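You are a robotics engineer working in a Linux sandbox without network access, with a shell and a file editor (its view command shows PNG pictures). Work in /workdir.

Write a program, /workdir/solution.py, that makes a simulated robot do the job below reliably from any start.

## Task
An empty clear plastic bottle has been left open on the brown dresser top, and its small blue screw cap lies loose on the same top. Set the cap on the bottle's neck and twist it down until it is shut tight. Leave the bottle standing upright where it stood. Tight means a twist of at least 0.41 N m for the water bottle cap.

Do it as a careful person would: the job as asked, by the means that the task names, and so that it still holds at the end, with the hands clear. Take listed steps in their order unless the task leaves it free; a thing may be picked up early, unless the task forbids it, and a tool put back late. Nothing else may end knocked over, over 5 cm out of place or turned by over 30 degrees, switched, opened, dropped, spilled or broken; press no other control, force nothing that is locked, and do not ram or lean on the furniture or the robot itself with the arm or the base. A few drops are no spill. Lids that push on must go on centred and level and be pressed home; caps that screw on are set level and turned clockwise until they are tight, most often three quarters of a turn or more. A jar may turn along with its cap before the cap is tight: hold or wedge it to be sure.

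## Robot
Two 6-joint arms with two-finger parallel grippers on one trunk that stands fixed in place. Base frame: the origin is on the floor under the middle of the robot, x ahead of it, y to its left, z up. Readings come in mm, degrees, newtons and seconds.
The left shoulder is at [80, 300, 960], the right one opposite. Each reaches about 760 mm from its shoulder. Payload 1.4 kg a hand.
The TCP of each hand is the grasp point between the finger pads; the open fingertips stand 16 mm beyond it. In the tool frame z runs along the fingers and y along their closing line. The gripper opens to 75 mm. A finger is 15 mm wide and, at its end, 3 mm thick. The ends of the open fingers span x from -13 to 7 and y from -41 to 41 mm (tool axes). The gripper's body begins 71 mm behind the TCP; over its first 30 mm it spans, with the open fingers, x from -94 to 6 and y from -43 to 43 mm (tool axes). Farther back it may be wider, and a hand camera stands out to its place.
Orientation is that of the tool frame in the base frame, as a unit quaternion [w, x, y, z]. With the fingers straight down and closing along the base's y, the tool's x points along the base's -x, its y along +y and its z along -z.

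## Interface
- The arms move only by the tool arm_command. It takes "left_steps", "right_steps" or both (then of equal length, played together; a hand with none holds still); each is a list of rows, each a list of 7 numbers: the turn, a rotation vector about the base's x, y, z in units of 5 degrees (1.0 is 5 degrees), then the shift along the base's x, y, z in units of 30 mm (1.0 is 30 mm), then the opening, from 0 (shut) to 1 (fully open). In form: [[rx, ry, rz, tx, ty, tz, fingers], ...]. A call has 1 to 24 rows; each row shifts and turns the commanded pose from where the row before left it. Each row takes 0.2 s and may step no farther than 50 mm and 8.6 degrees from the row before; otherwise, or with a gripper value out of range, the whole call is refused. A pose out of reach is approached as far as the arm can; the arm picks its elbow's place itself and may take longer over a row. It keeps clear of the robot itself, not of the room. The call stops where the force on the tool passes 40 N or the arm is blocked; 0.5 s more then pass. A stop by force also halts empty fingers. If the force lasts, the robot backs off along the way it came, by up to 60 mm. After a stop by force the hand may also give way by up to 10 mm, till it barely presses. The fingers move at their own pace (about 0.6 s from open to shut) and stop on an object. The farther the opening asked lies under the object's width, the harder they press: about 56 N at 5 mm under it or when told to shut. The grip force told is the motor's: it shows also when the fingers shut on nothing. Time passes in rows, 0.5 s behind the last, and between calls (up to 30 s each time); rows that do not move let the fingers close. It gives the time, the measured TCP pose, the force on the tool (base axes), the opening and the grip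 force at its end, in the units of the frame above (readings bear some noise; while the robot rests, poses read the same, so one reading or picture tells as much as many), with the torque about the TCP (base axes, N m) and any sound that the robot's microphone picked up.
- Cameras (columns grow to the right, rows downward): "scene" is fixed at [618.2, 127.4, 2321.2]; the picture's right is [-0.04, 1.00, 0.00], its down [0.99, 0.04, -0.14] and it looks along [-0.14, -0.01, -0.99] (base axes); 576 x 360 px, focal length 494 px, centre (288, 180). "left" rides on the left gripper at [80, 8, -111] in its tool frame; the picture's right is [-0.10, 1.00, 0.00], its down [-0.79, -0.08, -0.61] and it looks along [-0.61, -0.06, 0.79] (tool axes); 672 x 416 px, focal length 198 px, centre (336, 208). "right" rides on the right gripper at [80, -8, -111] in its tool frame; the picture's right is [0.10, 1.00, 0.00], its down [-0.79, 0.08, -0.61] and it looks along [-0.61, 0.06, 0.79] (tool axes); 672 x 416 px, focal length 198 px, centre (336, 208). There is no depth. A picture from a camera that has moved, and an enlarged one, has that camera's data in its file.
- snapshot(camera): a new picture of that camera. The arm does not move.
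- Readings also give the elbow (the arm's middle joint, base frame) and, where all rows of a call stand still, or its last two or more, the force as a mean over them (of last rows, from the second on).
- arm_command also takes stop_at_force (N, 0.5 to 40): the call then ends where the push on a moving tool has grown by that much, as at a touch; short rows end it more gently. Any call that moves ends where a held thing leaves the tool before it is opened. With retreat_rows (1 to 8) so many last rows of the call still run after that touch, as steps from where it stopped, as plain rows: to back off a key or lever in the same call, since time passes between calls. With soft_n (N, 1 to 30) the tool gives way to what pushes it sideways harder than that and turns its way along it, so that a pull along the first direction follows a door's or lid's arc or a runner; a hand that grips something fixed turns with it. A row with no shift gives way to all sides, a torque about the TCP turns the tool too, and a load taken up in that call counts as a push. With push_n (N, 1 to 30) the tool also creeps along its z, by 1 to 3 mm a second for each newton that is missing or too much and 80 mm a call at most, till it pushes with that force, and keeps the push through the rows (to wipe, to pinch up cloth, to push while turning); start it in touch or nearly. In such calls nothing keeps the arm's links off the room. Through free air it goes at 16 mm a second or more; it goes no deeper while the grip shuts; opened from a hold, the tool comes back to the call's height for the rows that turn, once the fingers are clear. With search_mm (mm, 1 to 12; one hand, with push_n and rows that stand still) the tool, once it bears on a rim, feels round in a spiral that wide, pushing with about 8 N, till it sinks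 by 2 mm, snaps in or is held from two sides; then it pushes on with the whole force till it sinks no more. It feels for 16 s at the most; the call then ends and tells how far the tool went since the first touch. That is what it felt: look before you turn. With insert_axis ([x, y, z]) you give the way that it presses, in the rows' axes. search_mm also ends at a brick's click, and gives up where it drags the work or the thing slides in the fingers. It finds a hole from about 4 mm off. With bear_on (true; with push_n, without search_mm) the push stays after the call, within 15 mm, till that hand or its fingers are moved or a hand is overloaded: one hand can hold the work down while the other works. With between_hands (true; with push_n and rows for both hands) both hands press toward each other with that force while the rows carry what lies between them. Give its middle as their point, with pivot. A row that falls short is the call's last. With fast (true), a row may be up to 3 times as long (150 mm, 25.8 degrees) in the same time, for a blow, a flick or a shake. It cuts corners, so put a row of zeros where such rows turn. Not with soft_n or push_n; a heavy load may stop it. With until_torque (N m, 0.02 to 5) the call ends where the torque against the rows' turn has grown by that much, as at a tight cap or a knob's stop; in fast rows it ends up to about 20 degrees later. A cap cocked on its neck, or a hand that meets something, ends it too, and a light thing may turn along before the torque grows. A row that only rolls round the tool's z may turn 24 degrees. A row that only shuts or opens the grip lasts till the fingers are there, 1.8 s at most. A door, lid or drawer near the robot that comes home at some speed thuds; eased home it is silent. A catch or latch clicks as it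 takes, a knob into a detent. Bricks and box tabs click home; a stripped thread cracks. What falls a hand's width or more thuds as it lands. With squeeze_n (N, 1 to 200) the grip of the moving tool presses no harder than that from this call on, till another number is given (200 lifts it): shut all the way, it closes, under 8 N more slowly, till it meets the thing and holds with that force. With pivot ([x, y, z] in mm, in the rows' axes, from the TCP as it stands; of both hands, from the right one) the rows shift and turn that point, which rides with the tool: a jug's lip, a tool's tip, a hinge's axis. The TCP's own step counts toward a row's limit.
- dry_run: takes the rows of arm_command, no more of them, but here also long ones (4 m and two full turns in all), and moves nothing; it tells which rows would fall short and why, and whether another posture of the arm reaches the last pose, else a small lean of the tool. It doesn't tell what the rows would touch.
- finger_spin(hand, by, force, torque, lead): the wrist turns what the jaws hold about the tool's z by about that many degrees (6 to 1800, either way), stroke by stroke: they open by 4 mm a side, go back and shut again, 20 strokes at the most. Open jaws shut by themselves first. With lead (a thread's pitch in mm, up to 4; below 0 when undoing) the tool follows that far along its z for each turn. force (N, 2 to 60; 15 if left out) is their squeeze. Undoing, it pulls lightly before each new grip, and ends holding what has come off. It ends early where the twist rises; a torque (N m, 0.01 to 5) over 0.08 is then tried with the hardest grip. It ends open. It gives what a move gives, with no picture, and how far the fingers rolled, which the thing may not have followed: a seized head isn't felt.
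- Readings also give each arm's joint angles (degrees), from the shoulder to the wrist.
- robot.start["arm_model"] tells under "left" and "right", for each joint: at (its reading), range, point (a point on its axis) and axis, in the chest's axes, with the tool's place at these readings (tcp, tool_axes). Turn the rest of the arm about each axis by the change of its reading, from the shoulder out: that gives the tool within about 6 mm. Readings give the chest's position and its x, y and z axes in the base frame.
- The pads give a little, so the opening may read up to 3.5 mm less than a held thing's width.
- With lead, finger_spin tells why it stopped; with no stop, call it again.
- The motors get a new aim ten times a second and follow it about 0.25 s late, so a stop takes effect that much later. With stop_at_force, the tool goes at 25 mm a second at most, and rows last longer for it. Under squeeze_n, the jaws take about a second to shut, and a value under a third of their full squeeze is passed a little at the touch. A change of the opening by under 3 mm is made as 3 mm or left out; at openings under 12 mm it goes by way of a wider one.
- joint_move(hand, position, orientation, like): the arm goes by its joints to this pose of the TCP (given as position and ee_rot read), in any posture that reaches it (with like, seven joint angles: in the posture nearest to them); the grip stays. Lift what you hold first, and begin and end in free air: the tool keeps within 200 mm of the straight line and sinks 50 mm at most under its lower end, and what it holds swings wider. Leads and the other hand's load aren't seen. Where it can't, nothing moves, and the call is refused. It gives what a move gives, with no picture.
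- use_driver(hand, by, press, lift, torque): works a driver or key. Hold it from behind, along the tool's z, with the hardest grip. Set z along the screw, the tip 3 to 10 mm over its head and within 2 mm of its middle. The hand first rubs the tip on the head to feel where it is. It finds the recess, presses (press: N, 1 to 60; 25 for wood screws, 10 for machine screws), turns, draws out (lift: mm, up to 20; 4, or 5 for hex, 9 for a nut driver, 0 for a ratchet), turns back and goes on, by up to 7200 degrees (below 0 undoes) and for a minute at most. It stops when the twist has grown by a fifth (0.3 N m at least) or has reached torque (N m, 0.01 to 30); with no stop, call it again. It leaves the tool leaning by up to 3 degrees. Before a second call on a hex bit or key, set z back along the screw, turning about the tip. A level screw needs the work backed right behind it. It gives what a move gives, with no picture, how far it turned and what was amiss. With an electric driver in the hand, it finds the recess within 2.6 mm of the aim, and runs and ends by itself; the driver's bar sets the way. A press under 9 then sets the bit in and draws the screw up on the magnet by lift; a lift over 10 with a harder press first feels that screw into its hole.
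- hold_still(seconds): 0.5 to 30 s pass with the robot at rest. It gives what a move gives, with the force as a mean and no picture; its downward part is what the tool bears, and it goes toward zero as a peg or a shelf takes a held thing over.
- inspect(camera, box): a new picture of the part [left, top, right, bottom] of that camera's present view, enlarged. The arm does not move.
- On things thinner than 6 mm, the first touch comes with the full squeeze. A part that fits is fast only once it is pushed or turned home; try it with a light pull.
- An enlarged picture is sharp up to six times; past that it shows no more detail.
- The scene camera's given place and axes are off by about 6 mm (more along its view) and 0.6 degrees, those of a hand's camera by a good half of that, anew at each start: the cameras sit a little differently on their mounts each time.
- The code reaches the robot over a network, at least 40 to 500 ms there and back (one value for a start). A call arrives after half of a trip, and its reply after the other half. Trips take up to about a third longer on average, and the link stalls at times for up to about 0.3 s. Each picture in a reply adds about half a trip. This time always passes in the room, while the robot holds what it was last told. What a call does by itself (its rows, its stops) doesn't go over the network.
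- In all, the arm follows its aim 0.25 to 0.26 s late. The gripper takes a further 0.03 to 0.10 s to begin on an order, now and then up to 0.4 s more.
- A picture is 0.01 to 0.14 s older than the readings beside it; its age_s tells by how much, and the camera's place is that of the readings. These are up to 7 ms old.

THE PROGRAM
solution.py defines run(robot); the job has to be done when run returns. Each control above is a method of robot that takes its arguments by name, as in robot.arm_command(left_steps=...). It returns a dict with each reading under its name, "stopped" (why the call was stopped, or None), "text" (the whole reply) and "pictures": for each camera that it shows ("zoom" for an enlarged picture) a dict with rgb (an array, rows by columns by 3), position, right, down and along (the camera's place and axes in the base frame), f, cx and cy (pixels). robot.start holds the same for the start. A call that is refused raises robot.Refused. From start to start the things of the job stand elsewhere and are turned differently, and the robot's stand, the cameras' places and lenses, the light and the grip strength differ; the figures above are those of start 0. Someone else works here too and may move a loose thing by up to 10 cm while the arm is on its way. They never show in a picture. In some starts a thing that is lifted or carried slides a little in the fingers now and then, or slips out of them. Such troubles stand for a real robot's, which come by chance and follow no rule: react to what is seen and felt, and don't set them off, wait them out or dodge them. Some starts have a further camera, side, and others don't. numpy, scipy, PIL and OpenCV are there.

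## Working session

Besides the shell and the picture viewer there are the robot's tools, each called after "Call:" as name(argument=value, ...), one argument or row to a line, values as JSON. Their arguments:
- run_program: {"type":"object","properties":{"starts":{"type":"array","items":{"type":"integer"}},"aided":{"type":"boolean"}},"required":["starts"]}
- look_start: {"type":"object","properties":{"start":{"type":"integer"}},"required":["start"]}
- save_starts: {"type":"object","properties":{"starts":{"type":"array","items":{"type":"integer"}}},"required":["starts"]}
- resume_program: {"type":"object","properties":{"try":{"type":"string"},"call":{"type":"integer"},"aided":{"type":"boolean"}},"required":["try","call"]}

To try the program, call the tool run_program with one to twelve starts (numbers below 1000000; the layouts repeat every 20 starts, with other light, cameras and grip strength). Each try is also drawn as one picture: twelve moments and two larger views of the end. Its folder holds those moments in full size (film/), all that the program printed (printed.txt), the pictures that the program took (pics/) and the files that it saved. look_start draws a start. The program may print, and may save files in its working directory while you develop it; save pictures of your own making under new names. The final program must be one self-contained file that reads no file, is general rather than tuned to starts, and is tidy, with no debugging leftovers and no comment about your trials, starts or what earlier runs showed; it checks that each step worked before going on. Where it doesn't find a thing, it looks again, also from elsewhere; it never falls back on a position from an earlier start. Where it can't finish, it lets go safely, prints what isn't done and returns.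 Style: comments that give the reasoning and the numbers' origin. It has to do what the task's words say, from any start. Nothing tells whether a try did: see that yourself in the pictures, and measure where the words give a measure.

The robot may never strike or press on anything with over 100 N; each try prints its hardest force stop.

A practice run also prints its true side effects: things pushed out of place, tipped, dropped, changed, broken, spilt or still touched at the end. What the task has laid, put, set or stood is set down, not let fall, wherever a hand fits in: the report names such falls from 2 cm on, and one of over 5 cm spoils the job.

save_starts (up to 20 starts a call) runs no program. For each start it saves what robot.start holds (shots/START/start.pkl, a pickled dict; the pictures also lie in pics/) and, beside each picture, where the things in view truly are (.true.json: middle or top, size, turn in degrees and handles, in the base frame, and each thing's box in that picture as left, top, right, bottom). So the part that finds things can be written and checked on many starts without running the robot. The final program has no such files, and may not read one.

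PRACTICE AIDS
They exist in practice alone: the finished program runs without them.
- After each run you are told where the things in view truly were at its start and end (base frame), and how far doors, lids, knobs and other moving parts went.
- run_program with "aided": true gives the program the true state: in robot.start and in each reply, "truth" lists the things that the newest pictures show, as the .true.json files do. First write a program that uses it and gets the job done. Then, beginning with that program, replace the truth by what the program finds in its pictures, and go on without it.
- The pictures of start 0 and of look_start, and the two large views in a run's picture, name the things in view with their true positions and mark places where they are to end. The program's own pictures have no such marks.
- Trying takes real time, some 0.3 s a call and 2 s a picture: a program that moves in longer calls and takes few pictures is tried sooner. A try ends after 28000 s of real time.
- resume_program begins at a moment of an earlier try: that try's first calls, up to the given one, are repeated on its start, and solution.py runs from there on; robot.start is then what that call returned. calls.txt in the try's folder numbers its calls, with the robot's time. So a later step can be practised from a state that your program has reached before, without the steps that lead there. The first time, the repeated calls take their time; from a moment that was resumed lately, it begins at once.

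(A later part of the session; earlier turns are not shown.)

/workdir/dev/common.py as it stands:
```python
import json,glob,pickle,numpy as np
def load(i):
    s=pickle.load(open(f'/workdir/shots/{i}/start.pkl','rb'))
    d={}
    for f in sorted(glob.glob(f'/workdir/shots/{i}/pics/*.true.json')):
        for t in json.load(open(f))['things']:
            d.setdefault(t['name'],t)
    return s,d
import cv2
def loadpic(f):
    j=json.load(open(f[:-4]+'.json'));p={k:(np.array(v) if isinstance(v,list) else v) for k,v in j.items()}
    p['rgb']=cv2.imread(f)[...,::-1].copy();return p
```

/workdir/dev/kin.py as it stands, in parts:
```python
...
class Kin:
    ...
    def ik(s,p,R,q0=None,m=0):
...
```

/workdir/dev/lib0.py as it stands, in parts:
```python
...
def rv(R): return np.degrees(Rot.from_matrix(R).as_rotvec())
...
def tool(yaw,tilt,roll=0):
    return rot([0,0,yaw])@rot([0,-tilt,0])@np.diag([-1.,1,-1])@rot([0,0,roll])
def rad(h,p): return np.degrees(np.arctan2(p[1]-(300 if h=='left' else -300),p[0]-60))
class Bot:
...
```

View /workdir/dev/m.png

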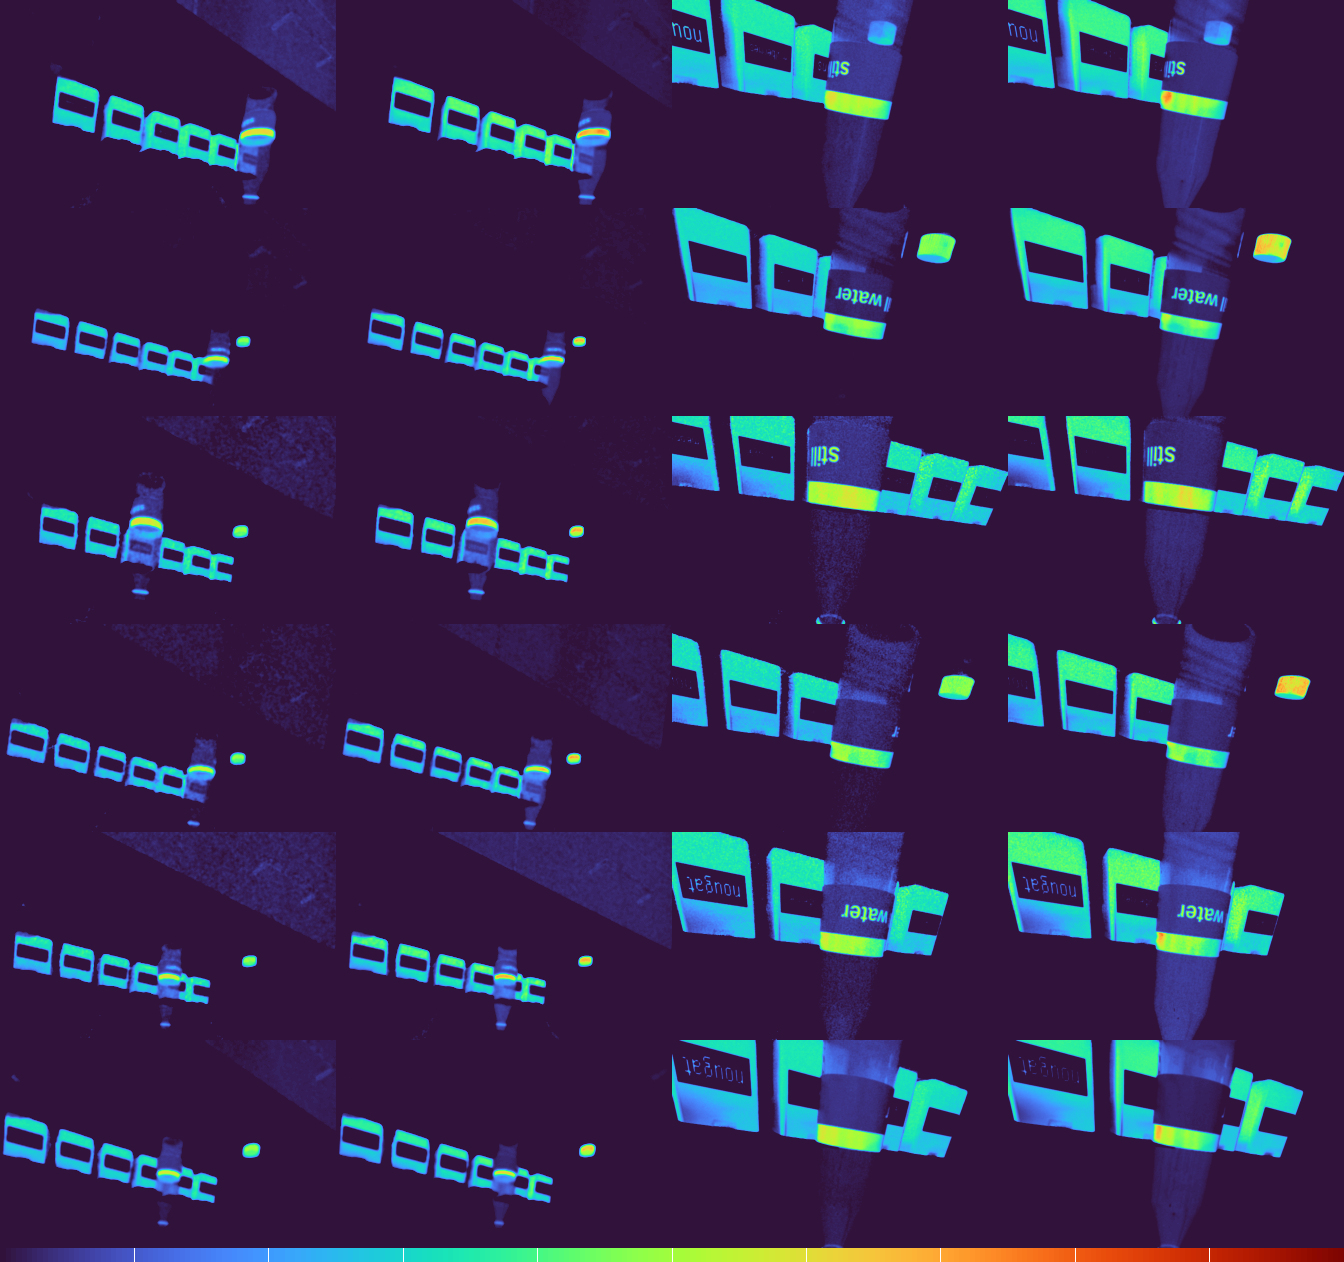

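```bash
cd /workdir/dev; cat > p0_head.py <<'E'
import cv2
import numpy as np
from scipy.ndimage import gaussian_filter1d, map_coordinates
from scipy.spatial.transform import Rotation

UP = np.array([0.0, 0.0, 1.0])

# Sizes in mm. Heights on the bottle count from its foot.
TOP_Z = 922.0
BOTTLE_RADIUS = 30.0
LABEL_LOW, BAND_LOW, BAND_HIGH = 45.0, 88.0, 103.0
RING_HEIGHT, MOUTH_HEIGHT = 205.0, 223.0
RING_RADIUS = 16.9
CAP_RADIUS, CAP_HEIGHT = 17.0, 16.0


# ---------------------------------------------------------------- geometry

def norm(v):
    return float(np.linalg.norm(v))


def unit(v):
    v = np.asarray(v, float)
    return v / np.maximum(np.linalg.norm(v, axis=-1, keepdims=True), 1e-9)


def across(v, axis):
    """The part of v that is square to a unit axis."""
    return v - axis * (v @ axis)


def turn(vector):
    """Rotation matrix of a rotation vector in degrees."""
    return Rotation.from_rotvec(np.radians(vector)).as_matrix()


def turn_of(matrix):
    return np.degrees(Rotation.from_matrix(matrix).as_rotvec())


def swing(a, b):
    """Rotation vector, in degrees, that takes unit vector a to b by the shortest way."""
    normal = np.cross(a, b)
    return unit(normal) * np.degrees(np.arctan2(norm(normal), a @ b))


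E
cat > p1_vis.py <<'E'
# ------------------------------------------------------------------ vision

class View:
    """A picture with its pinhole camera, in the base frame."""

    def __init__(self, picture, shift=0.0):
        self.origin = np.array(picture["position"], float) + shift
        self.axes = np.array([picture["right"], picture["down"], picture["along"]], float)
        self.f = float(picture["f"])
        self.centre = np.array([picture["cx"], picture["cy"]], float)
        self.rgb = np.asarray(picture["rgb"], np.float32)
        self.size = np.array(self.rgb.shape[1::-1], float)

    def depth(self, points):
        return (points - self.origin) @ self.axes[2]

    def project(self, points):
        local = (points - self.origin) @ self.axes.T
        return self.centre + self.f * local[..., :2] / np.maximum(local[..., 2:], 1.0)

    def rays(self, pixels):
        flat = (pixels - self.centre) / self.f
        return unit(flat @ self.axes[:2] + self.axes[2])

    def shows(self, pixels, margin=3):
        return ((pixels > margin) & (pixels < self.size - margin)).all(-1)

    def colours(self, pixels):
        where = [pixels[..., 1] - 0.5, pixels[..., 0] - 0.5]
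        return np.stack([map_coordinates(self.rgb[..., k], where, order=1, mode="nearest")
                         for k in range(3)], -1)


# Colour mixes that fall from the inside of an edge to its outside; ANY takes every change.
SKY, ROYAL, WHITE, ANY = (-1, 0, 1), (0, -1, 1), (0.4, 0.4, 0.2), (0, 0, 0)


def log_ratio(rgb, channel):
    """Blue over red (0) or green (1): nearly the same in sun and in shade."""
    return np.log((rgb[..., 2] + 8) / (rgb[..., channel] + 8))


class Shape:
    """The visible edges of a round thing.

    An edge is a path from (u, h) to (u, h) on a cylinder, run anticlockwise round the
    patch that it bounds. h is the height on the axis. u goes round it: 0 faces the camera,
    +1 and -1 are the two outlines, 2 is the back. fillet is the edge's own rounding.
    """

    def __init__(self, radius, height, channel, levels, edges):
        # The blue patch by which the thing is first noticed, and the log ratios that cut it out.
        self.radius, self.height, self.channel, self.levels = radius, height, channel, levels
        rows = []
        for mix, r, fillet, start, end, count in edges:
            step = (np.array(end, float) - start) / count
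            rows += [[*(start + (k + 0.5) * step), *step, r - fillet, fillet, *mix]
                     for k in range(count)]
        rows = np.array(rows)
        self.place, self.step = rows[:, :2], rows[:, 2:4]
        self.r, self.fillet, self.mix = rows[:, 4], rows[:, 5], rows[:, 6:]

    def outline(self, view, centre, axis):
        """Pixels of the edge points and their outward normals."""
        radial = across(view.origin - centre, axis)
        front = unit(radial)
        limb = np.arccos(min(self.radius / max(norm(radial), 1.0), 0.95))

        def points(place):
            angle = np.interp(place[:, 0], [-2, -1, 1, 2, 3],
                              [-np.pi, -limb, limb, np.pi, 2 * np.pi - limb])
            out = np.outer(np.cos(angle), front) + np.outer(np.sin(angle), np.cross(axis, front))
            return centre + self.r[:, None] * out + np.outer(place[:, 1], axis)

        here = points(self.place)
        pixels = view.project(here)
        normals = unit(view.project(points(self.place + 0.05 * self.step)) - pixels)[:, ::-1] * [-1, 1]
        rounding = self.fillet * view.f / np.maximum(view.depth(here), 1.0)
        return pixels + normals * rounding[:, None], normals


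def bottle_shape():
    """The clear wall hardly shows, so the bottle is known by its label and blue band."""
    r = BOTTLE_RADIUS
    return Shape(r, (BAND_LOW + BAND_HIGH) / 2, 1, (0.28, 0.35, 0.42, 0.49, 0.56), [
        (ROYAL, r, 0, (-0.9, BAND_LOW), (0.9, BAND_LOW), 24),
        (ROYAL, r, 0, (0.9, BAND_HIGH), (-0.9, BAND_HIGH), 24),
        (ROYAL, r, 0, (1, BAND_LOW + 2), (1, BAND_HIGH - 2), 8),
        (ROYAL, r, 0, (-1, BAND_HIGH - 2), (-1, BAND_LOW + 2), 8),
        (WHITE, r, 0, (-0.9, LABEL_LOW), (0.9, LABEL_LOW), 24),
        (ANY, r, 0, (1, LABEL_LOW + 2), (1, BAND_LOW - 2), 14),
        (ANY, r, 0, (-1, BAND_LOW - 2), (-1, LABEL_LOW + 2), 14)])


def cap_shape(lower_rim, upper_rim):
    """The top face greys at a grazing view and the lower rim merges with the neck's ring."""
    r, h = CAP_RADIUS, CAP_HEIGHT / 2
    edges = [(SKY, r, 0, (1, 1 - h), (1, h - 2), 14), (SKY, r, 0, (-1, h - 2), (-1, 1 - h), 14)]
    if lower_rim:
        edges.append((SKY, r, 0.4, (-0.97, 0.4 - h), (0.97, 0.4 - h), 48))
    if upper_rim:
        edges.append((SKY, r, 1.0, (1.03, h - 1), (2.97, h - 1), 48))
    return Shape(r, 0.0, 0, (0.5, 0.7, 0.9, 1.1, 1.3), edges)


BOTTLE = bottle_shape()
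CAP_WHOLE, CAP_SIDE, CAP_ABOVE = cap_shape(True, True), cap_shape(True, False), cap_shape(False, True)
# The blue ring under the thread stands for the clear neck. Its back is seen through the neck.
RING = Shape(RING_RADIUS, 0.0, 0, (0.25, 0.4, 0.6, 0.8),
             [(SKY, RING_RADIUS, 0.9, (-1.3, 0), (1.3, 0), 72)])


class Sighting:
    """A thing's centre and axis, and the share of its edges that the picture bears out."""

    def __init__(self, centre, axis, quality=1.0):
        self.centre, self.axis, self.quality = np.array(centre, float), unit(axis), quality

    def at(self, height):
        return self.centre + height * self.axis


def nearest_edges(view, shape, pixels, normals, reach):
    """For each edge point, how far along its normal the picture's edge lies, and how strong."""
    offsets = np.arange(-reach - 3, reach + 3.01, 0.5)
    line = pixels[:, None] + normals[:, None] * offsets[:, None]
    aside = (normals[:, ::-1] * [-1, 1])[:, None]
    colours = sum(view.colours(line + k * aside) for k in (-1, 0, 1)) / 3
    fall = -2 * gaussian_filter1d(colours, 2, axis=1, order=1)
    strength = np.where(shape.mix.any(1)[:, None], (fall * shape.mix[:, None]).sum(-1),
                        0.6 * np.linalg.norm(fall, axis=-1))
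    favour = np.exp(-0.5 * (offsets / (1.2 * reach)) ** 2)
    best = np.argmax((strength * favour)[:, 6:-6], 1) + 6
    before, peak, after = (strength[np.arange(len(best)), best + k] for k in (-1, 0, 1))
    fraction = np.clip(0.5 * (before - after) / np.minimum(before - 2 * peak + after, -1e-6), -1, 1)
    return offsets[best] + 0.5 * fraction, peak


def fit(view, shape, guess, slack=3.0, lean=6.0):
    """Draw a shape onto the picture's edges, from a guess some slack mm and lean degrees off."""
    sideways = unit(np.cross(guess.axis, view.origin - guess.centre))
    tips = np.array([sideways, np.cross(guess.axis, sideways)])
    pivot = guess.at(shape.height)
    px_per_mm = view.f / max(view.depth(pivot), 30.0)
    # Depth shows only as size, so the guess is trusted less along the view than across it.
    prior = np.diag([0, 0, 0, 1 / lean, 1 / lean])
    prior[:3, :3] = view.axes / (slack * np.array([[2], [2], [6]]))

    def pose(x):
        axis = unit(guess.axis + np.radians(x[3:]) @ tips)
        return pivot + x[:3] - shape.height * axis, axis

    x = np.zeros(5)
    reach = max(slack * px_per_mm, 2.5)
    for _ in range(8):
        pixels, normals = shape.outline(view, *pose(x))
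        seen = view.shows(pixels)
        offset, strength = nearest_edges(view, shape, pixels, normals, reach)
        trust = np.clip(strength / 8, 0, 1) ** 2 * seen * (strength > 1.5)
        slopes = np.stack([((shape.outline(view, *pose(x + 0.05 * e))[0] - pixels) * normals).sum(1) / 0.05
                           for e in np.eye(5)], 1)
        step, miss = np.zeros(5), offset
        for width in (reach, reach / 2, reach / 5, reach / 5):
            weighted = slopes.T * trust / (1 + (miss / width) ** 2)
            step = np.linalg.solve(weighted @ slopes + prior.T @ prior,
                                   weighted @ offset - prior.T @ prior @ x)
            miss = offset - slopes @ step
        x = x + step
        reach = max(0.6 * reach, 2.5)
    borne_out = seen & (strength > 1.5) & (np.abs(miss) < 1.0)
    # Edges outside the picture count half against the fit.
    return Sighting(*pose(x), borne_out.sum() / (0.5 * seen.sum() + 0.5 * len(seen)))


def blue_patches(view, shape, axis):
    """Where the shape would be for each blue patch, going by the patch's width."""
    ratio = log_ratio(cv2.GaussianBlur(view.rgb, (0, 0), 0.7), shape.channel)
    guesses = []
    for level in shape.levels:
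        count, labels, stats, _ = cv2.connectedComponentsWithStats((ratio > level).astype(np.uint8))
        for k in np.nonzero(stats[1:, cv2.CC_STAT_AREA] >= 20)[0] + 1:
            rays = view.rays(np.argwhere(labels == k)[:, ::-1] + 0.5)
            middle = unit(rays.mean(0))
            sideways = unit(np.cross(axis, middle))
            left, right = np.percentile(rays @ sideways, [0.5, 99.5])
            distance = 2 * shape.radius / (right - left + 1 / view.f)
            spot = view.origin + distance * unit(middle + sideways * (left + right) / 2)
            guess = Sighting(spot - shape.height * axis, axis)
            if all(norm(guess.centre - other.centre) > 0.03 * distance for other in guesses):
                guesses.append(guess)
    return guesses
E
cat > v1.py <<'E'
exec(open('p0_head.py').read()+open('p1_vis.py').read())
import pickle,sys,time
np.set_printoptions(precision=1,suppress=True,linewidth=170)
def draw(im,v,shape,s,col=(255,255,0)):
    px,n=shape.outline(v,s.centre,s.axis)
    for p,q in zip(px,n):
        cv2.line(im,tuple(int(round((a-.5)*16)) for a in p),tuple(int(round((a-.5)*16)) for a in p+q*3),col,1,cv2.LINE_AA,4)
if __name__=='__main__':
  ims=[]
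  for s in (1,6,10,13,14,19):
    L=pickle.load(open(f'../runs/015_start{s}/log.pkl','rb'))
    for tag,p,r,t in L:
        if tag=='bot_zoom':
            v=View(p);T=np.array(t['water bottle']['centre'])-[0,0,111]
            G=[g for g in blue_patches(v,BOTTLE,UP) if norm(g.centre-T)<80]
            F=[fit(v,BOTTLE,g,6) for g in G];b=max(F,key=lambda f:f.quality)
            print(s,[round(f.quality,2) for f in F],b.centre-T,b.axis*57.3)
            im=p['rgb'].copy();draw(im,v,BOTTLE,b);ims.append(im[:300,150:550,::-1])
  cv2.imwrite('m.png',np.vstack([np.hstack(ims[i:i+3]) for i in range(0,len(ims),3)]))
E
python3 v1.py
```

```text
1 [np.float64(0.28), np.float64(0.44), np.float64(0.56), np.float64(0.33)] [ 8.9 25.3  1.9] [ 1.2 -4.  57.1]
6 [np.float64(0.41), np.float64(0.66), np.float64(0.46)] [12.2 25.1  5.4] [ 1.1 -4.1 57.1]
10 [np.float64(0.46), np.float64(0.46), np.float64(0.46)] [-12.4  -0.3 -16.8] [ 4.5  0.1 57.1]
13 [np.float64(0.51), np.float64(0.58), np.float64(0.51)] [ 6.1 26.  12.9] [ 0.2 -4.9 57.1]
14 [np.float64(0.41), np.float64(0.41), np.float64(0.42)] [55.7 20.5  2.9] [-0.7  2.2 57.3]
19 [np.float64(0.38), np.float64(0.38), np.float64(0.57)] [ 17.1  13.3 -12. ] [ 1.7 -2.3 57.2]
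```

View /workdir/dev/m.png

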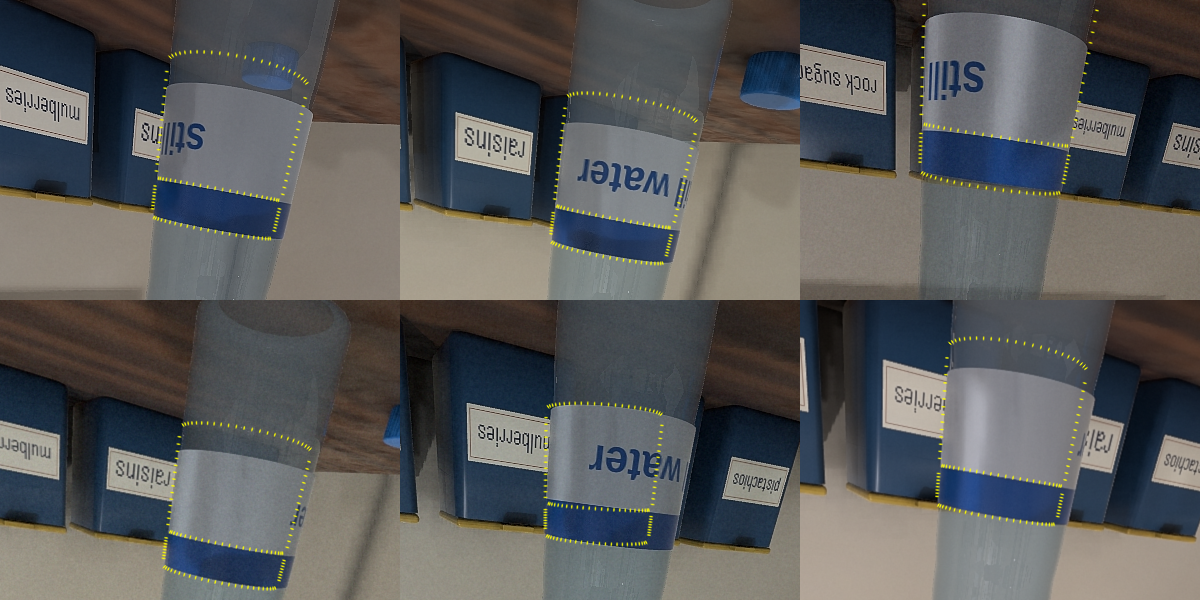

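```bash
cd /workdir/dev; cat > v2.py <<'E'
exec(open('v1.py').read().split("if __name__")[0])
from common import loadpic
D=[]
for s in (1,6,10,13,14,19):
    L=pickle.load(open(f'../runs/015_start{s}/log.pkl','rb'))
    d={tag:(p,t) for tag,p,r,t in L}
    D.append((View(d['bot_zoom'][0]),np.array(d['bot_zoom'][1]['water bottle']['centre'])-[0,0,111],View(d['bot_far'][0])))
LABEL_LOW,BAND_HIGH=57,101
B=bottle_shape()
S=[max([fit(v,B,g,6) for g in blue_patches(v,B,UP) if norm(g.centre-T)<80],key=lambda f:f.quality) for v,T,_ in D]
for it in range(6):
    B=bottle_shape();res=[]
    S=[fit(v,B,s,2) for (v,T,_),s in zip(D,S)]
    for (v,T,_),s in zip(D,S):
        px,n=B.outline(v,s.centre,s.axis);o,g=nearest_edges(v,B,px,n,4)
        p2,_=B.outline(v,s.centre+s.axis,s.axis);k=((p2-px)*n).sum(1)
        e=o/k;res.append([np.median(e[:24]),np.median(e[24:48]),np.median(e[64:88])])
    r=np.mean(res,0);BAND_HIGH+=r[1]-r[0];LABEL_LOW+=r[2]-r[0]
    print(round(LABEL_LOW,2),round(BAND_HIGH,2),[round(float(s.quality),2) for s in S])
ims=[]
for (v,T,w),s in zip(D,S):
    R=fit(w,RING,Sighting(s.at(205),s.axis),6,1)
    print(s.centre-T,s.axis*57.3,'ring',R.centre-s.at(205),round(R.quality,2))
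    im=v.rgb.astype(np.uint8);draw(im,v,B,s)
    for h in (0,):draw(im,v,Shape(30,0,0,(),[(SKY,30,0,(-2,h),(2,h),60)]),s,(255,0,0))
    ims.append(im[:300,150:550,::-1])
cv2.imwrite('m.png',np.vstack([np.hstack(ims[i:i+3]) for i in range(0,len(ims),3)]))
E
python3 v2.py
```

```text
57.11 101.34 [0.92, 0.91, 0.75, 0.84, 0.87, 0.86]
57.07 101.36 [0.92, 0.92, 0.91, 0.87, 0.92, 0.89]
57.04 101.37 [0.94, 0.92, 0.91, 0.88, 0.92, 0.88]
57.02 101.38 [0.94, 0.92, 0.91, 0.91, 0.93, 0.9]
57.01 101.39 [0.94, 0.92, 0.91, 0.92, 0.92, 0.89]
56.99 101.4 [0.95, 0.93, 0.91, 0.91, 0.92, 0.9]
[-8.8 11.7  1.6] [ 1.1 -4.  57.1] ring [43.8 40.8 42.8] 0.92
[-3.  14.7  4.5] [ 0.7 -3.9 57.2] ring [36.7 26.9 33.7] 0.82
[ -8.3   0.9 -14.7] [ 0.5 -1.1 57.3] ring [48.  17.5 33.5] 0.93
[-12.2  15.2  10.9] [-0.1 -4.5 57.1] ring [12.8  7.6 15.6] 0.56
[-5.4  2.4 -0.3] [-1.1 -1.4 57.3] ring [43.8 22.5 36.1] 0.86
[ -6.4   4.5 -11.6] [ 1.8 -2.1 57.2] ring [21.2 10.3 18.2] 0.6
```

View /workdir/dev/m.png

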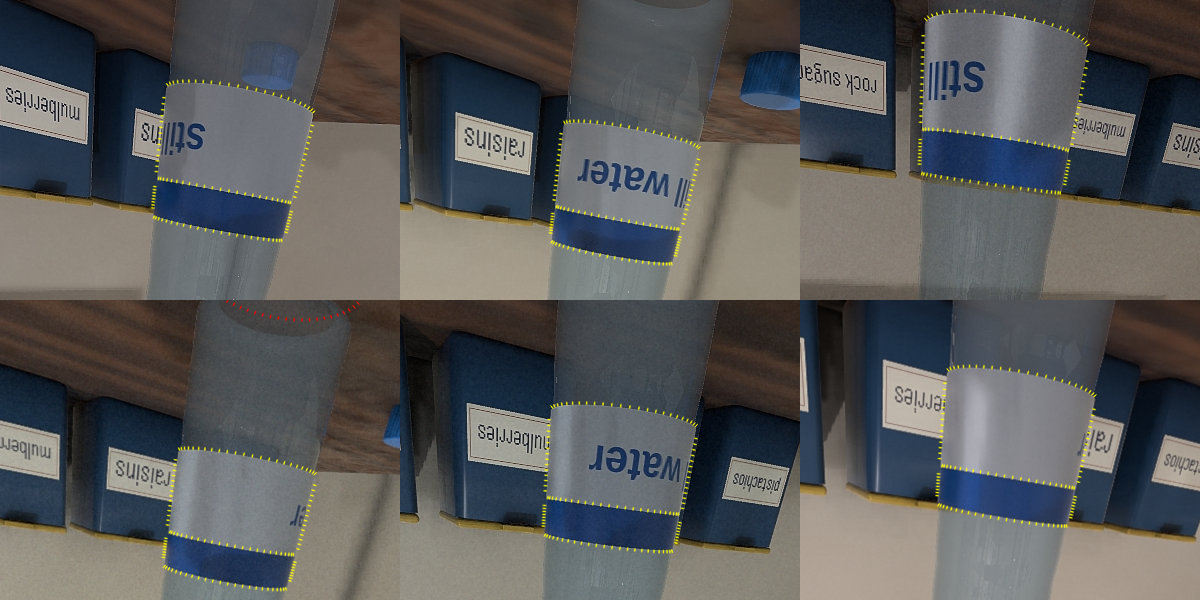

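```bash
cd /workdir/dev; sed -i 's/^LABEL_LOW, BAND_LOW, BAND_HIGH = .*/LABEL_LOW, BAND_LOW, BAND_HIGH = 56.0, 87.0, 100.4/' p0_head.py
cat > v3.py <<'E'
exec(open('v1.py').read().split("if __name__")[0])
RB=Shape(RING_RADIUS,0,0,(),[(SKY,RING_RADIUS,.9,(2,0),(-2,0),72)])
def quat2R(q): return Rotation.from_quat([q[1],q[2],q[3],q[0]]).as_matrix()
for s in (1,6,10,13,14,19):
    L=pickle.load(open(f'../runs/015_start{s}/log.pkl','rb'))
    d={tag:(View(p),t,r) for tag,p,r,t in L}
    v,t,_=d['bot_zoom'];T=np.array(t['water bottle']['centre'])-[0,0,111];C=np.array(t['water bottle cap']['centre'])
    b=max([fit(v,BOTTLE,g,6) for g in blue_patches(v,BOTTLE,UP) if norm(g.centre-T)<80],key=lambda f:f.quality)
    b=fit(v,BOTTLE,b,2)
    R=fit(d['bot_far'][0],RB,Sighting(b.at(205),b.axis),5,1)
    w=d['bot_far'][0];ray=unit(R.centre-w.origin);A=np.stack([ray,-b.axis],1);k=np.linalg.lstsq(A,b.centre-w.origin,rcond=None)[0]
    print(s,'ring',R.centre-b.at(205),round(R.quality,2),'h by ray',k[1].round(1))
    for tag in('left_look','right_look','cap_far'):
        v=d[tag][0]
        for name,sh,P,z in(('bot',BOTTLE,T,922),('cap',CAP_WHOLE,C,930)):
            t0=time.time()
            G=[g for g in blue_patches(v,sh,UP) if abs(g.centre[2]-z)<20+.2*norm(g.centre-v.origin)]
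            F=sorted([fit(v,sh,g,4) for g in G],key=lambda f:-f.quality)
            print('   ',tag,name,len(F),'%.1fs'%(time.time()-t0),[(round(float(f.quality),2),int(norm(f.centre-P))) for f in F[:7]])
E
python3 v3.py
```

```text
1 ring [0.9 0.6 7.9] 0.75 h by ray 212.1
    left_look bot 3 0.1s [(0.38, 205), (0.37, 440), (0.3, 20)]
    left_look cap 12 0.2s [(1.0, 9), (1.0, 7), (1.0, 8), (1.0, 17), (0.9, 282), (0.89, 252), (0.8, 220)]
    right_look bot 11 0.2s [(0.97, 15), (0.97, 13), (0.97, 13), (0.47, 176), (0.45, 251), (0.43, 326), (0.41, 253)]
    right_look cap 6 0.1s [(0.84, 75), (0.81, 60), (0.44, 311), (0.42, 1655), (0.35, 271), (0.34, 701)]
    cap_far bot 7 0.1s [(0.89, 12), (0.35, 367), (0.34, 666), (0.34, 273), (0.23, 1037), (0.17, 376), (0.17, 561)]
    cap_far cap 16 0.3s [(1.0, 8), (1.0, 8), (1.0, 8), (1.0, 8), (0.85, 99), (0.8, 120), (0.7, 71)]
6 ring [1.  0.2 7.8] 0.76 h by ray 212.1
    left_look bot 8 0.1s [(0.96, 24), (0.95, 30), (0.95, 26), (0.56, 385), (0.41, 696), (0.4, 790), (0.39, 145)]
    left_look cap 7 0.1s [(1.0, 32), (1.0, 33), (1.0, 37), (0.88, 196), (0.82, 72), (0.79, 136), (0.45, 917)]
    right_look bot 12 0.2s [(0.96, 26), (0.95, 18), (0.95, 19), (0.58, 765), (0.58, 175), (0.57, 693), (0.46, 585)]
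    right_look cap 4 0.1s [(1.0, 31), (1.0, 49), (1.0, 76), (0.85, 158)]
    cap_far bot 10 0.2s [(0.65, 393), (0.57, 377), (0.56, 443), (0.53, 1406), (0.47, 409), (0.45, 1862), (0.43, 190)]
    cap_far cap 12 0.2s [(1.0, 12), (1.0, 12), (0.98, 110), (0.98, 112), (0.89, 500), (0.87, 72), (0.76, 294)]
10 ring [-0.6 -0.4  6.2] 0.76 h by ray 211.6
    left_look bot 13 0.2s [(0.96, 79), (0.94, 80), (0.53, 154), (0.47, 379), (0.46, 156), (0.45, 483), (0.45, 558)]
    left_look cap 7 0.1s [(1.0, 73), (1.0, 73), (1.0, 75), (0.85, 488), (0.78, 780), (0.76, 103), (0.53, 978)]
    right_look bot 11 0.2s [(0.97, 18), (0.53, 76), (0.51, 136), (0.47, 31), (0.47, 113), (0.37, 195), (0.37, 277)]
    right_look cap 5 0.1s [(1.0, 13), (1.0, 24), (1.0, 74), (0.67, 194), (0.65, 466)]
    cap_far bot 13 0.2s [(0.98, 47), (0.54, 252), (0.42, 306), (0.42, 306), (0.41, 482), (0.36, 544), (0.36, 1185)]
    cap_far cap 12 0.2s [(1.0, 38), (1.0, 38), (0.87, 216), (0.67, 129), (0.66, 1218), (0.6, 179), (0.6, 258)]
13 ring [1.9 0.3 9. ] 0.72 h by ray 212.6
    left_look bot 7 0.2s [(0.94, 19), (0.94, 17), (0.47, 579), (0.36, 287), (0.34, 937), (0.31, 1266), (0.31, 1295)]
    left_look cap 8 0.2s [(1.0, 23), (1.0, 31), (0.93, 76), (0.9, 234), (0.88, 234), (0.86, 330), (0.69, 270)]
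    right_look bot 17 0.3s [(0.96, 28), (0.95, 30), (0.92, 29), (0.6, 1042), (0.56, 709), (0.53, 656), (0.51, 121)]
    right_look cap 3 0.1s [(1.0, 43), (1.0, 53), (0.75, 154)]
    cap_far bot 9 0.2s [(0.85, 8), (0.55, 315), (0.54, 471), (0.47, 436), (0.4, 1408), (0.25, 1392), (0.22, 648)]
    cap_far cap 13 0.3s [(1.0, 13), (1.0, 13), (1.0, 13), (1.0, 13), (0.94, 121), (0.94, 220), (0.73, 234)]
14 ring [1.5 0.7 7.9] 0.76 h by ray 211.8
    left_look bot 9 0.2s [(0.96, 10), (0.95, 15), (0.94, 11), (0.62, 414), (0.5, 183), (0.48, 230), (0.4, 134)]
    left_look cap 8 0.2s [(1.0, 13), (1.0, 26), (1.0, 37), (0.98, 321), (0.69, 228), (0.68, 329), (0.43, 339)]
    right_look bot 17 0.4s [(0.97, 11), (0.97, 16), (0.91, 17), (0.86, 38), (0.53, 601), (0.53, 1061), (0.48, 663)]
    right_look cap 5 0.1s [(1.0, 20), (1.0, 53), (1.0, 84), (0.63, 254), (0.57, 806)]
    cap_far bot 11 0.2s [(0.77, 4), (0.56, 617), (0.44, 164), (0.43, 320), (0.4, 174), (0.38, 233), (0.36, 1481)]
    cap_far cap 14 0.3s [(1.0, 8), (1.0, 8), (1.0, 8), (0.98, 63), (0.98, 65), (0.98, 261), (0.88, 400)]
19 ring [ 4.5  1.4 10. ] 0.76 h by ray 212.6
    left_look bot 8 0.2s [(0.88, 17), (0.78, 41), (0.59, 239), (0.47, 148), (0.47, 74), (0.47, 238), (0.38, 302)]
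    left_look cap 9 0.2s [(1.0, 13), (1.0, 22), (1.0, 38), (0.9, 280), (0.83, 316), (0.79, 450), (0.78, 197)]
    right_look bot 14 0.3s [(0.95, 18), (0.91, 29), (0.79, 41), (0.55, 1037), (0.53, 166), (0.48, 145), (0.47, 131)]
    right_look cap 8 0.2s [(1.0, 7), (1.0, 52), (0.95, 262), (0.93, 71), (0.89, 219), (0.83, 114), (0.8, 335)]
    cap_far bot 7 0.1s [(0.54, 148), (0.49, 1050), (0.41, 192), (0.34, 638), (0.34, 90), (0.24, 3011), (0.14, 3461)]
    cap_far cap 15 0.3s [(1.0, 9), (1.0, 122), (1.0, 9), (1.0, 130), (1.0, 9), (1.0, 9), (0.94, 58)]
```

```bash
cd /workdir/dev; sed -i 's/^LABEL_LOW, BAND_LOW, BAND_HIGH = .*/LABEL_LOW, BAND_LOW, BAND_HIGH = 49.0, 80.2, 93.6/' p0_head.py
cat > v4.py <<'E'
exec(open('v1.py').read().split("if __name__")[0])
def quat2R(q): return Rotation.from_quat([q[1],q[2],q[3],q[0]]).as_matrix()
ims=[];A={'left':[],'right':[]}
for s in (1,6,10,13,14,19):
    L=pickle.load(open(f'../runs/015_start{s}/log.pkl','rb'))
    d={tag:(View(p),t,r) for tag,p,r,t in L}
    for h in('left','right'):
        v,t,r=d[h+'_tips'];p=np.array(r[h+'_position']);R=quat2R(r[h+'_ee_rot'])
        g=cv2.GaussianBlur(v.rgb.max(-1),(0,0),1);out=[]
        for sg in(-1,1):
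            seed=v.project(p+R@[0,sg*41,-12]).astype(int);tip=v.project(p+R@[5.5,sg*39,16]).astype(int)
            dark=np.median(g[seed[1]-8:seed[1]+8,seed[0]-8:seed[0]+8]);light=np.median(g[tip[1]-40:tip[1]+10,tip[0]-40:tip[0]+40])
            n,lab=cv2.connectedComponents((g<dark+.4*(light-dark)).astype(np.uint8))
            P=np.argwhere(lab==lab[seed[1],seed[0]]);top=P[P[:,0]<P[:,0].min()+6]
            q=top.mean(0)[::-1]+.5;out.append(q)
            c=v.rgb[int(q[1])-20:int(q[1])+60,int(q[0])-40:int(q[0])+40].astype(np.uint8)
            if c.shape[:2]==(80,80): c=cv2.resize(c,None,fx=2,fy=2);cv2.circle(c,(80,40),2,(255,0,0),-1);ims.append(c[...,::-1])
        r0,r1=v.rays(np.array(out))@R;o=(v.origin-p)@R
        k=np.linalg.lstsq(np.stack([r1,-r0],1),[0,78,0],rcond=None)[0]
        mid=o+(k[0]*r1+k[1]*r0)/2;A[h].append(mid)
        print(s,h,int(dark),int(light),'cam',o,'mid',mid,'diff',k[0]*r1-k[1]*r0)
for h in A: print(h,np.mean(A[h],0),np.median(A[h],0),np.std(A[h],0))
while len(ims)%8: ims.append(ims[0]*0)
cv2.imwrite('m.png',np.vstack([np.hstack(ims[i:i+8]) for i in range(0,len(ims),8)]))
E
python3 v4.py
```

```text
1 left 43 158 cam [  80.     8.2 -111.3] mid [19.7 -3.6  0.3] diff [-0.5 78.  -0.3]
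1 right 35 145 cam [  81.3   -8.1 -109.4] mid [11.7  1.1 15.8] diff [-0.4 78.  -0.2]
6 left 46 153 cam [  80.2    8.  -111.3] mid [ 8.2  1.  15.4] diff [-0.3 78.  -0.2]
6 right 40 134 cam [  81.8   -7.5 -109.5] mid [ 4.7  1.4 20.6] diff [-0. 78. -0.]
10 left 55 140 cam [  80.6    8.2 -110.3] mid [6.8 2.  7.6] diff [-0.7 78.  -0.5]
10 right 35 143 cam [  82.2   -7.9 -110.6] mid [13.7  1.6  8.8] diff [-0.4 78.  -0.2]
13 left 25 132 cam [  80.     7.7 -110.7] mid [ 5.  -2.8 14.5] diff [ 0.4 78.   0.3]
13 right 39 141 cam [  82.    -8.2 -110.3] mid [ 5.1  2.8 13.4] diff [ 0. 78.  0.]
14 left 41 156 cam [  80.5    7.5 -110.4] mid [ 2.4  1.9 17.1] diff [ 0.2 78.   0.1]
14 right 34 133 cam [  82.1   -7.9 -110.5] mid [10.1 -0.5 12. ] diff [ 0.3 78.   0.2]
19 left 36 184 cam [  80.2    7.8 -111. ] mid [ 3.2 -1.5 19.5] diff [ 0.1 78.   0.1]
19 right 40 161 cam [  81.2   -7.9 -109.7] mid [ 7.8 -2.  14. ] diff [-0.1 78.  -0. ]
left [ 7.6 -0.5 12.4] [ 5.9 -0.2 15. ] [5.8 2.2 6.5]
right [ 8.8  0.7 14.1] [ 8.9  1.2 13.7] [3.3 1.5 3.6]
```

View /workdir/dev/m.png

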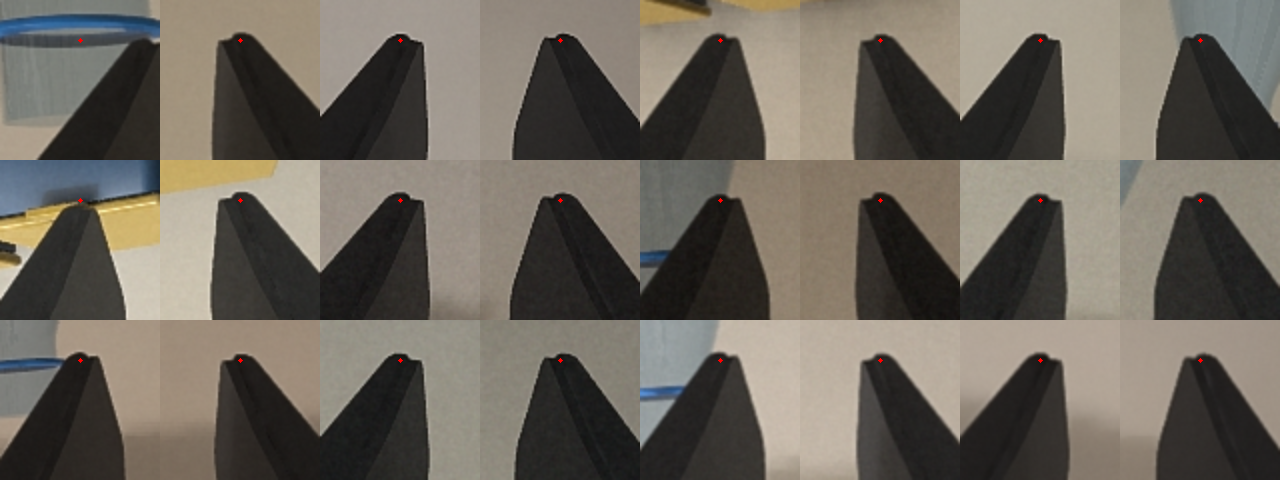

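```bash
cd /workdir/dev; cat > e11.py <<'E'
def run(robot):
    b=Bot(robot)
    p,R=b.pose('left')
    for P,t in(([620,270,940],40),([700,170,940],35),([760,170,940],48)):
        G=tool(rad('left',P),t)
        r=robot.dry_run(left_steps=[[*(rv(G@R.T)/5).tolist(),*((np.array(P)-p)/30).tolist(),1.0]])
        print({k:v for k,v in r.items() if k!='pictures'})
E
cat lib0.py e11.py > ../solution.py
```

```text
(no output)
```

Call:
run_program(
  starts=[17],
)

```text
start 17: the program ran to its end; ended at 0 s after 3 calls; force stops 0; side effects: none; picture: runs/016_start17/film.png
truly, at the start (base frame, mm): water bottle middle [669.0, -40.0, 1033.0], turned -83.0 degrees; walnut middle [575.0, -267.0, 938.0], turned 110.0 degrees; walnut middle [592.0, -297.0, 942.0], turned 42.0 degrees; walnut middle [595.0, -226.0, 939.0], turned 123.0 degrees; nut bowl middle [624.0, -260.0, 940.0], turned -180.0 degrees; water bottle cap middle [620.0, 220.0, 930.0], turned -180.0 degrees; walnut middle [631.0, -264.0, 941.0], turned 25.0 degrees; walnut middle [633.0, -226.0, 941.0], turned -21.0 degrees; walnut middle [643.0, -295.0, 939.0], turned 60.0 degrees; walnut middle [665.0, -244.0, 942.0], turned -129.0 degrees; dresser top drawer middle [663.0, 170.0, 785.0], slid to 0.0 (shut 0.0, open 300.0); pomegranate middle [660.0, -459.0, 957.0], turned -175.0 degrees; pomegranate middle [606.0, -522.0, 953.0], turned 114.0 degrees; pomegranate bowl middle [644.0, -530.0, 948.0], turned -180.0 degrees; sideboard left door middle [520.0, -248.0, 515.0], turned to 0.0 degrees (shut 0.0, open 95.0); pomegranate middle [630.0, -613.0, 963.0], turned -76.0 degrees
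truly, at the end (base frame, mm): water bottle middle [669.0, -40.0, 1033.0], turned -83.0 degrees; walnut middle [575.0, -267.0, 938.0], turned 110.0 degrees; walnut middle [592.0, -297.0, 942.0], turned 42.0 degrees; walnut middle [595.0, -226.0, 939.0], turned 123.0 degrees; nut bowl middle [624.0, -260.0, 940.0], turned -180.0 degrees; water bottle cap middle [620.0, 220.0, 930.0], turned -180.0 degrees; walnut middle [631.0, -264.0, 941.0], turned 25.0 degrees; walnut middle [633.0, -226.0, 941.0], turned -21.0 degrees; walnut middle [643.0, -295.0, 939.0], turned 60.0 degrees; walnut middle [665.0, -244.0, 942.0], turned -129.0 degrees; dresser top drawer middle [663.0, 170.0, 785.0], slid to 0.0 (shut 0.0, open 300.0); pomegranate middle [660.0, -459.0, 957.0], turned -175.0 degrees; pomegranate middle [606.0, -522.0, 953.0], turned 114.0 degrees; pomegranate bowl middle [644.0, -530.0, 948.0], turned -180.0 degrees; sideboard left door middle [520.0, -248.0, 515.0], turned to 0.0 degrees (shut 0.0, open 95.0); pomegranate middle [630.0, -613.0, 963.0], turned -76.0 degrees
truly, parts that move: dresser top drawer slides from 0 (shut) to 300 (open) mm: 0 at the start, 0 to 0 on the way, 0 at the end; sideboard left door turns from 0 (shut) to 95 (open) degrees: 0 at the start, 0 to 0 on the way, 0 at the end
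{'stopped': None, 'text': 'every row is in reach', 'every row is in reach': ''}
{'stopped': None, 'text': "left hand would fall short: row 1 (row 1: the arm can't take that pose from this posture; short by 104.0 mm and 11.0 degrees; no clear posture reaches the last pose from here; it does with the tool turned by [-6.0, -29.0, 0.0] degrees about the base axes)", 'left hand would fall short': "row 1 (row 1: the arm can't take that pose from this posture; short by 104.0 mm and 11.0 degrees; no clear posture reaches the last pose from here; it does with the tool turned by [-6.0, -29.0, 0.0] degrees about the base axes)"}
{'stopped': None, 'text': "left hand would fall short: row 1 (row 1: the arm can't take that pose from this posture; short by 120.0 mm and 15.0 degrees; no clear posture reaches the last pose from here; it does with the tool turned by [-5.0, -29.0, 0.0] degrees about the base axes)", 'left hand would fall short': "row 1 (row 1: the arm can't take that pose from this posture; short by 120.0 mm and 15.0 degrees; no clear posture reaches the last pose from here; it does with the tool turned by [-5.0, -29.0, 0.0] degrees about the base axes)"}
```

```bash
cd /workdir/dev; cat > k1.py <<'E'
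from kin import *;from common import load
s,d=load(0)
for h,sy,z,xs,ys,ts in(('left',300,940,range(540,781,40),(70,170,270,370),range(10,91,3)),('right',-300,1042,range(520,841,40),(-200,-100,0,100,200),range(50,101,3))):
    K=Kin(s['arm_model'][h],np.array(s['chest position']))
    print(h,list(xs))
    for y in ys:
        row=[]
        for x in xs:
            yaw=np.degrees(np.arctan2(y-sy,x-60));ex=15 if h=='right' else -4
            P=np.array([x+ex*np.cos(np.radians(yaw)),y+ex*np.sin(np.radians(yaw)),z])
            ok=[t for t in ts if K.ik(P,tool(yaw,t),m=2)[1]<1]
            row.append(f'{ok[0]}-{ok[-1]}' if ok else '-')
        print(y,row)
for i in range(20):
    s,d=load(i)
    if 'water bottle' in d: print(i,d['water bottle']['centre'][:2],d.get('water bottle cap',{'centre':[0,0]})['centre'][:2],end='; ')
E
python3 k1.py
```

```text
left [540, 580, 620, 660, 700, 740, 780]
70 ['22-88', '28-88', '37-88', '46-88', '55-88', '64-88', '76-88']
170 ['13-88', '22-88', '31-88', '40-88', '49-88', '58-88', '67-88']
270 ['10-88', '19-88', '28-88', '37-88', '46-88', '55-88', '64-88']
370 ['10-88', '19-88', '28-88', '37-88', '46-88', '55-88', '67-88']
right [520, 560, 600, 640, 680, 720, 760, 800, 840]
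-200 ['50-98', '50-98', '50-98', '50-98', '56-98', '65-98', '77-98', '92-98', '-']
-100 ['50-98', '50-98', '50-98', '53-98', '62-98', '71-98', '83-98', '-', '-']
0 ['50-98', '50-98', '56-98', '62-98', '71-98', '83-98', '-', '-', '-']
100 ['53-98', '59-98', '68-98', '74-98', '86-98', '-', '-', '-', '-']
200 ['68-98', '77-98', '86-98', '-', '-', '-', '-', '-', '-']
0 [584.0, 16.0] [620.0, 270.0]; 1 [533.0, 107.0] [620.0, 220.0]; 2 [626.0, -61.0] [620.0, 220.0]; 3 [586.0, 52.0] [620.0, 270.0]; 4 [540.0, -6.0] [620.0, 220.0]; 5 [606.0, 85.0] [670.0, 270.0]; 6 [667.0, 127.0] [670.0, 220.0]; 7 [663.0, 62.0] [620.0, 270.0]; 8 [624.0, -68.0] [670.0, 220.0]; 9 [566.0, 29.0] [620.0, 270.0]; 10 [629.0, -103.0] [670.0, 170.0]; 11 [741.0, 6.0] [620.0, 220.0]; 12 [598.0, -68.0] [620.0, 220.0]; 13 [645.0, 38.0] [670.0, 170.0]; 14 [735.0, 8.0] [670.0, 220.0]; 15 [631.0, 86.0] [670.0, 270.0]; 16 [583.0, -36.0] [670.0, 220.0]; 17 [669.0, -40.0] [620.0, 220.0]; 18 [606.0, 73.0] [670.0, 220.0]; 19 [717.0, 3.0] [620.0, 170.0]; 
```

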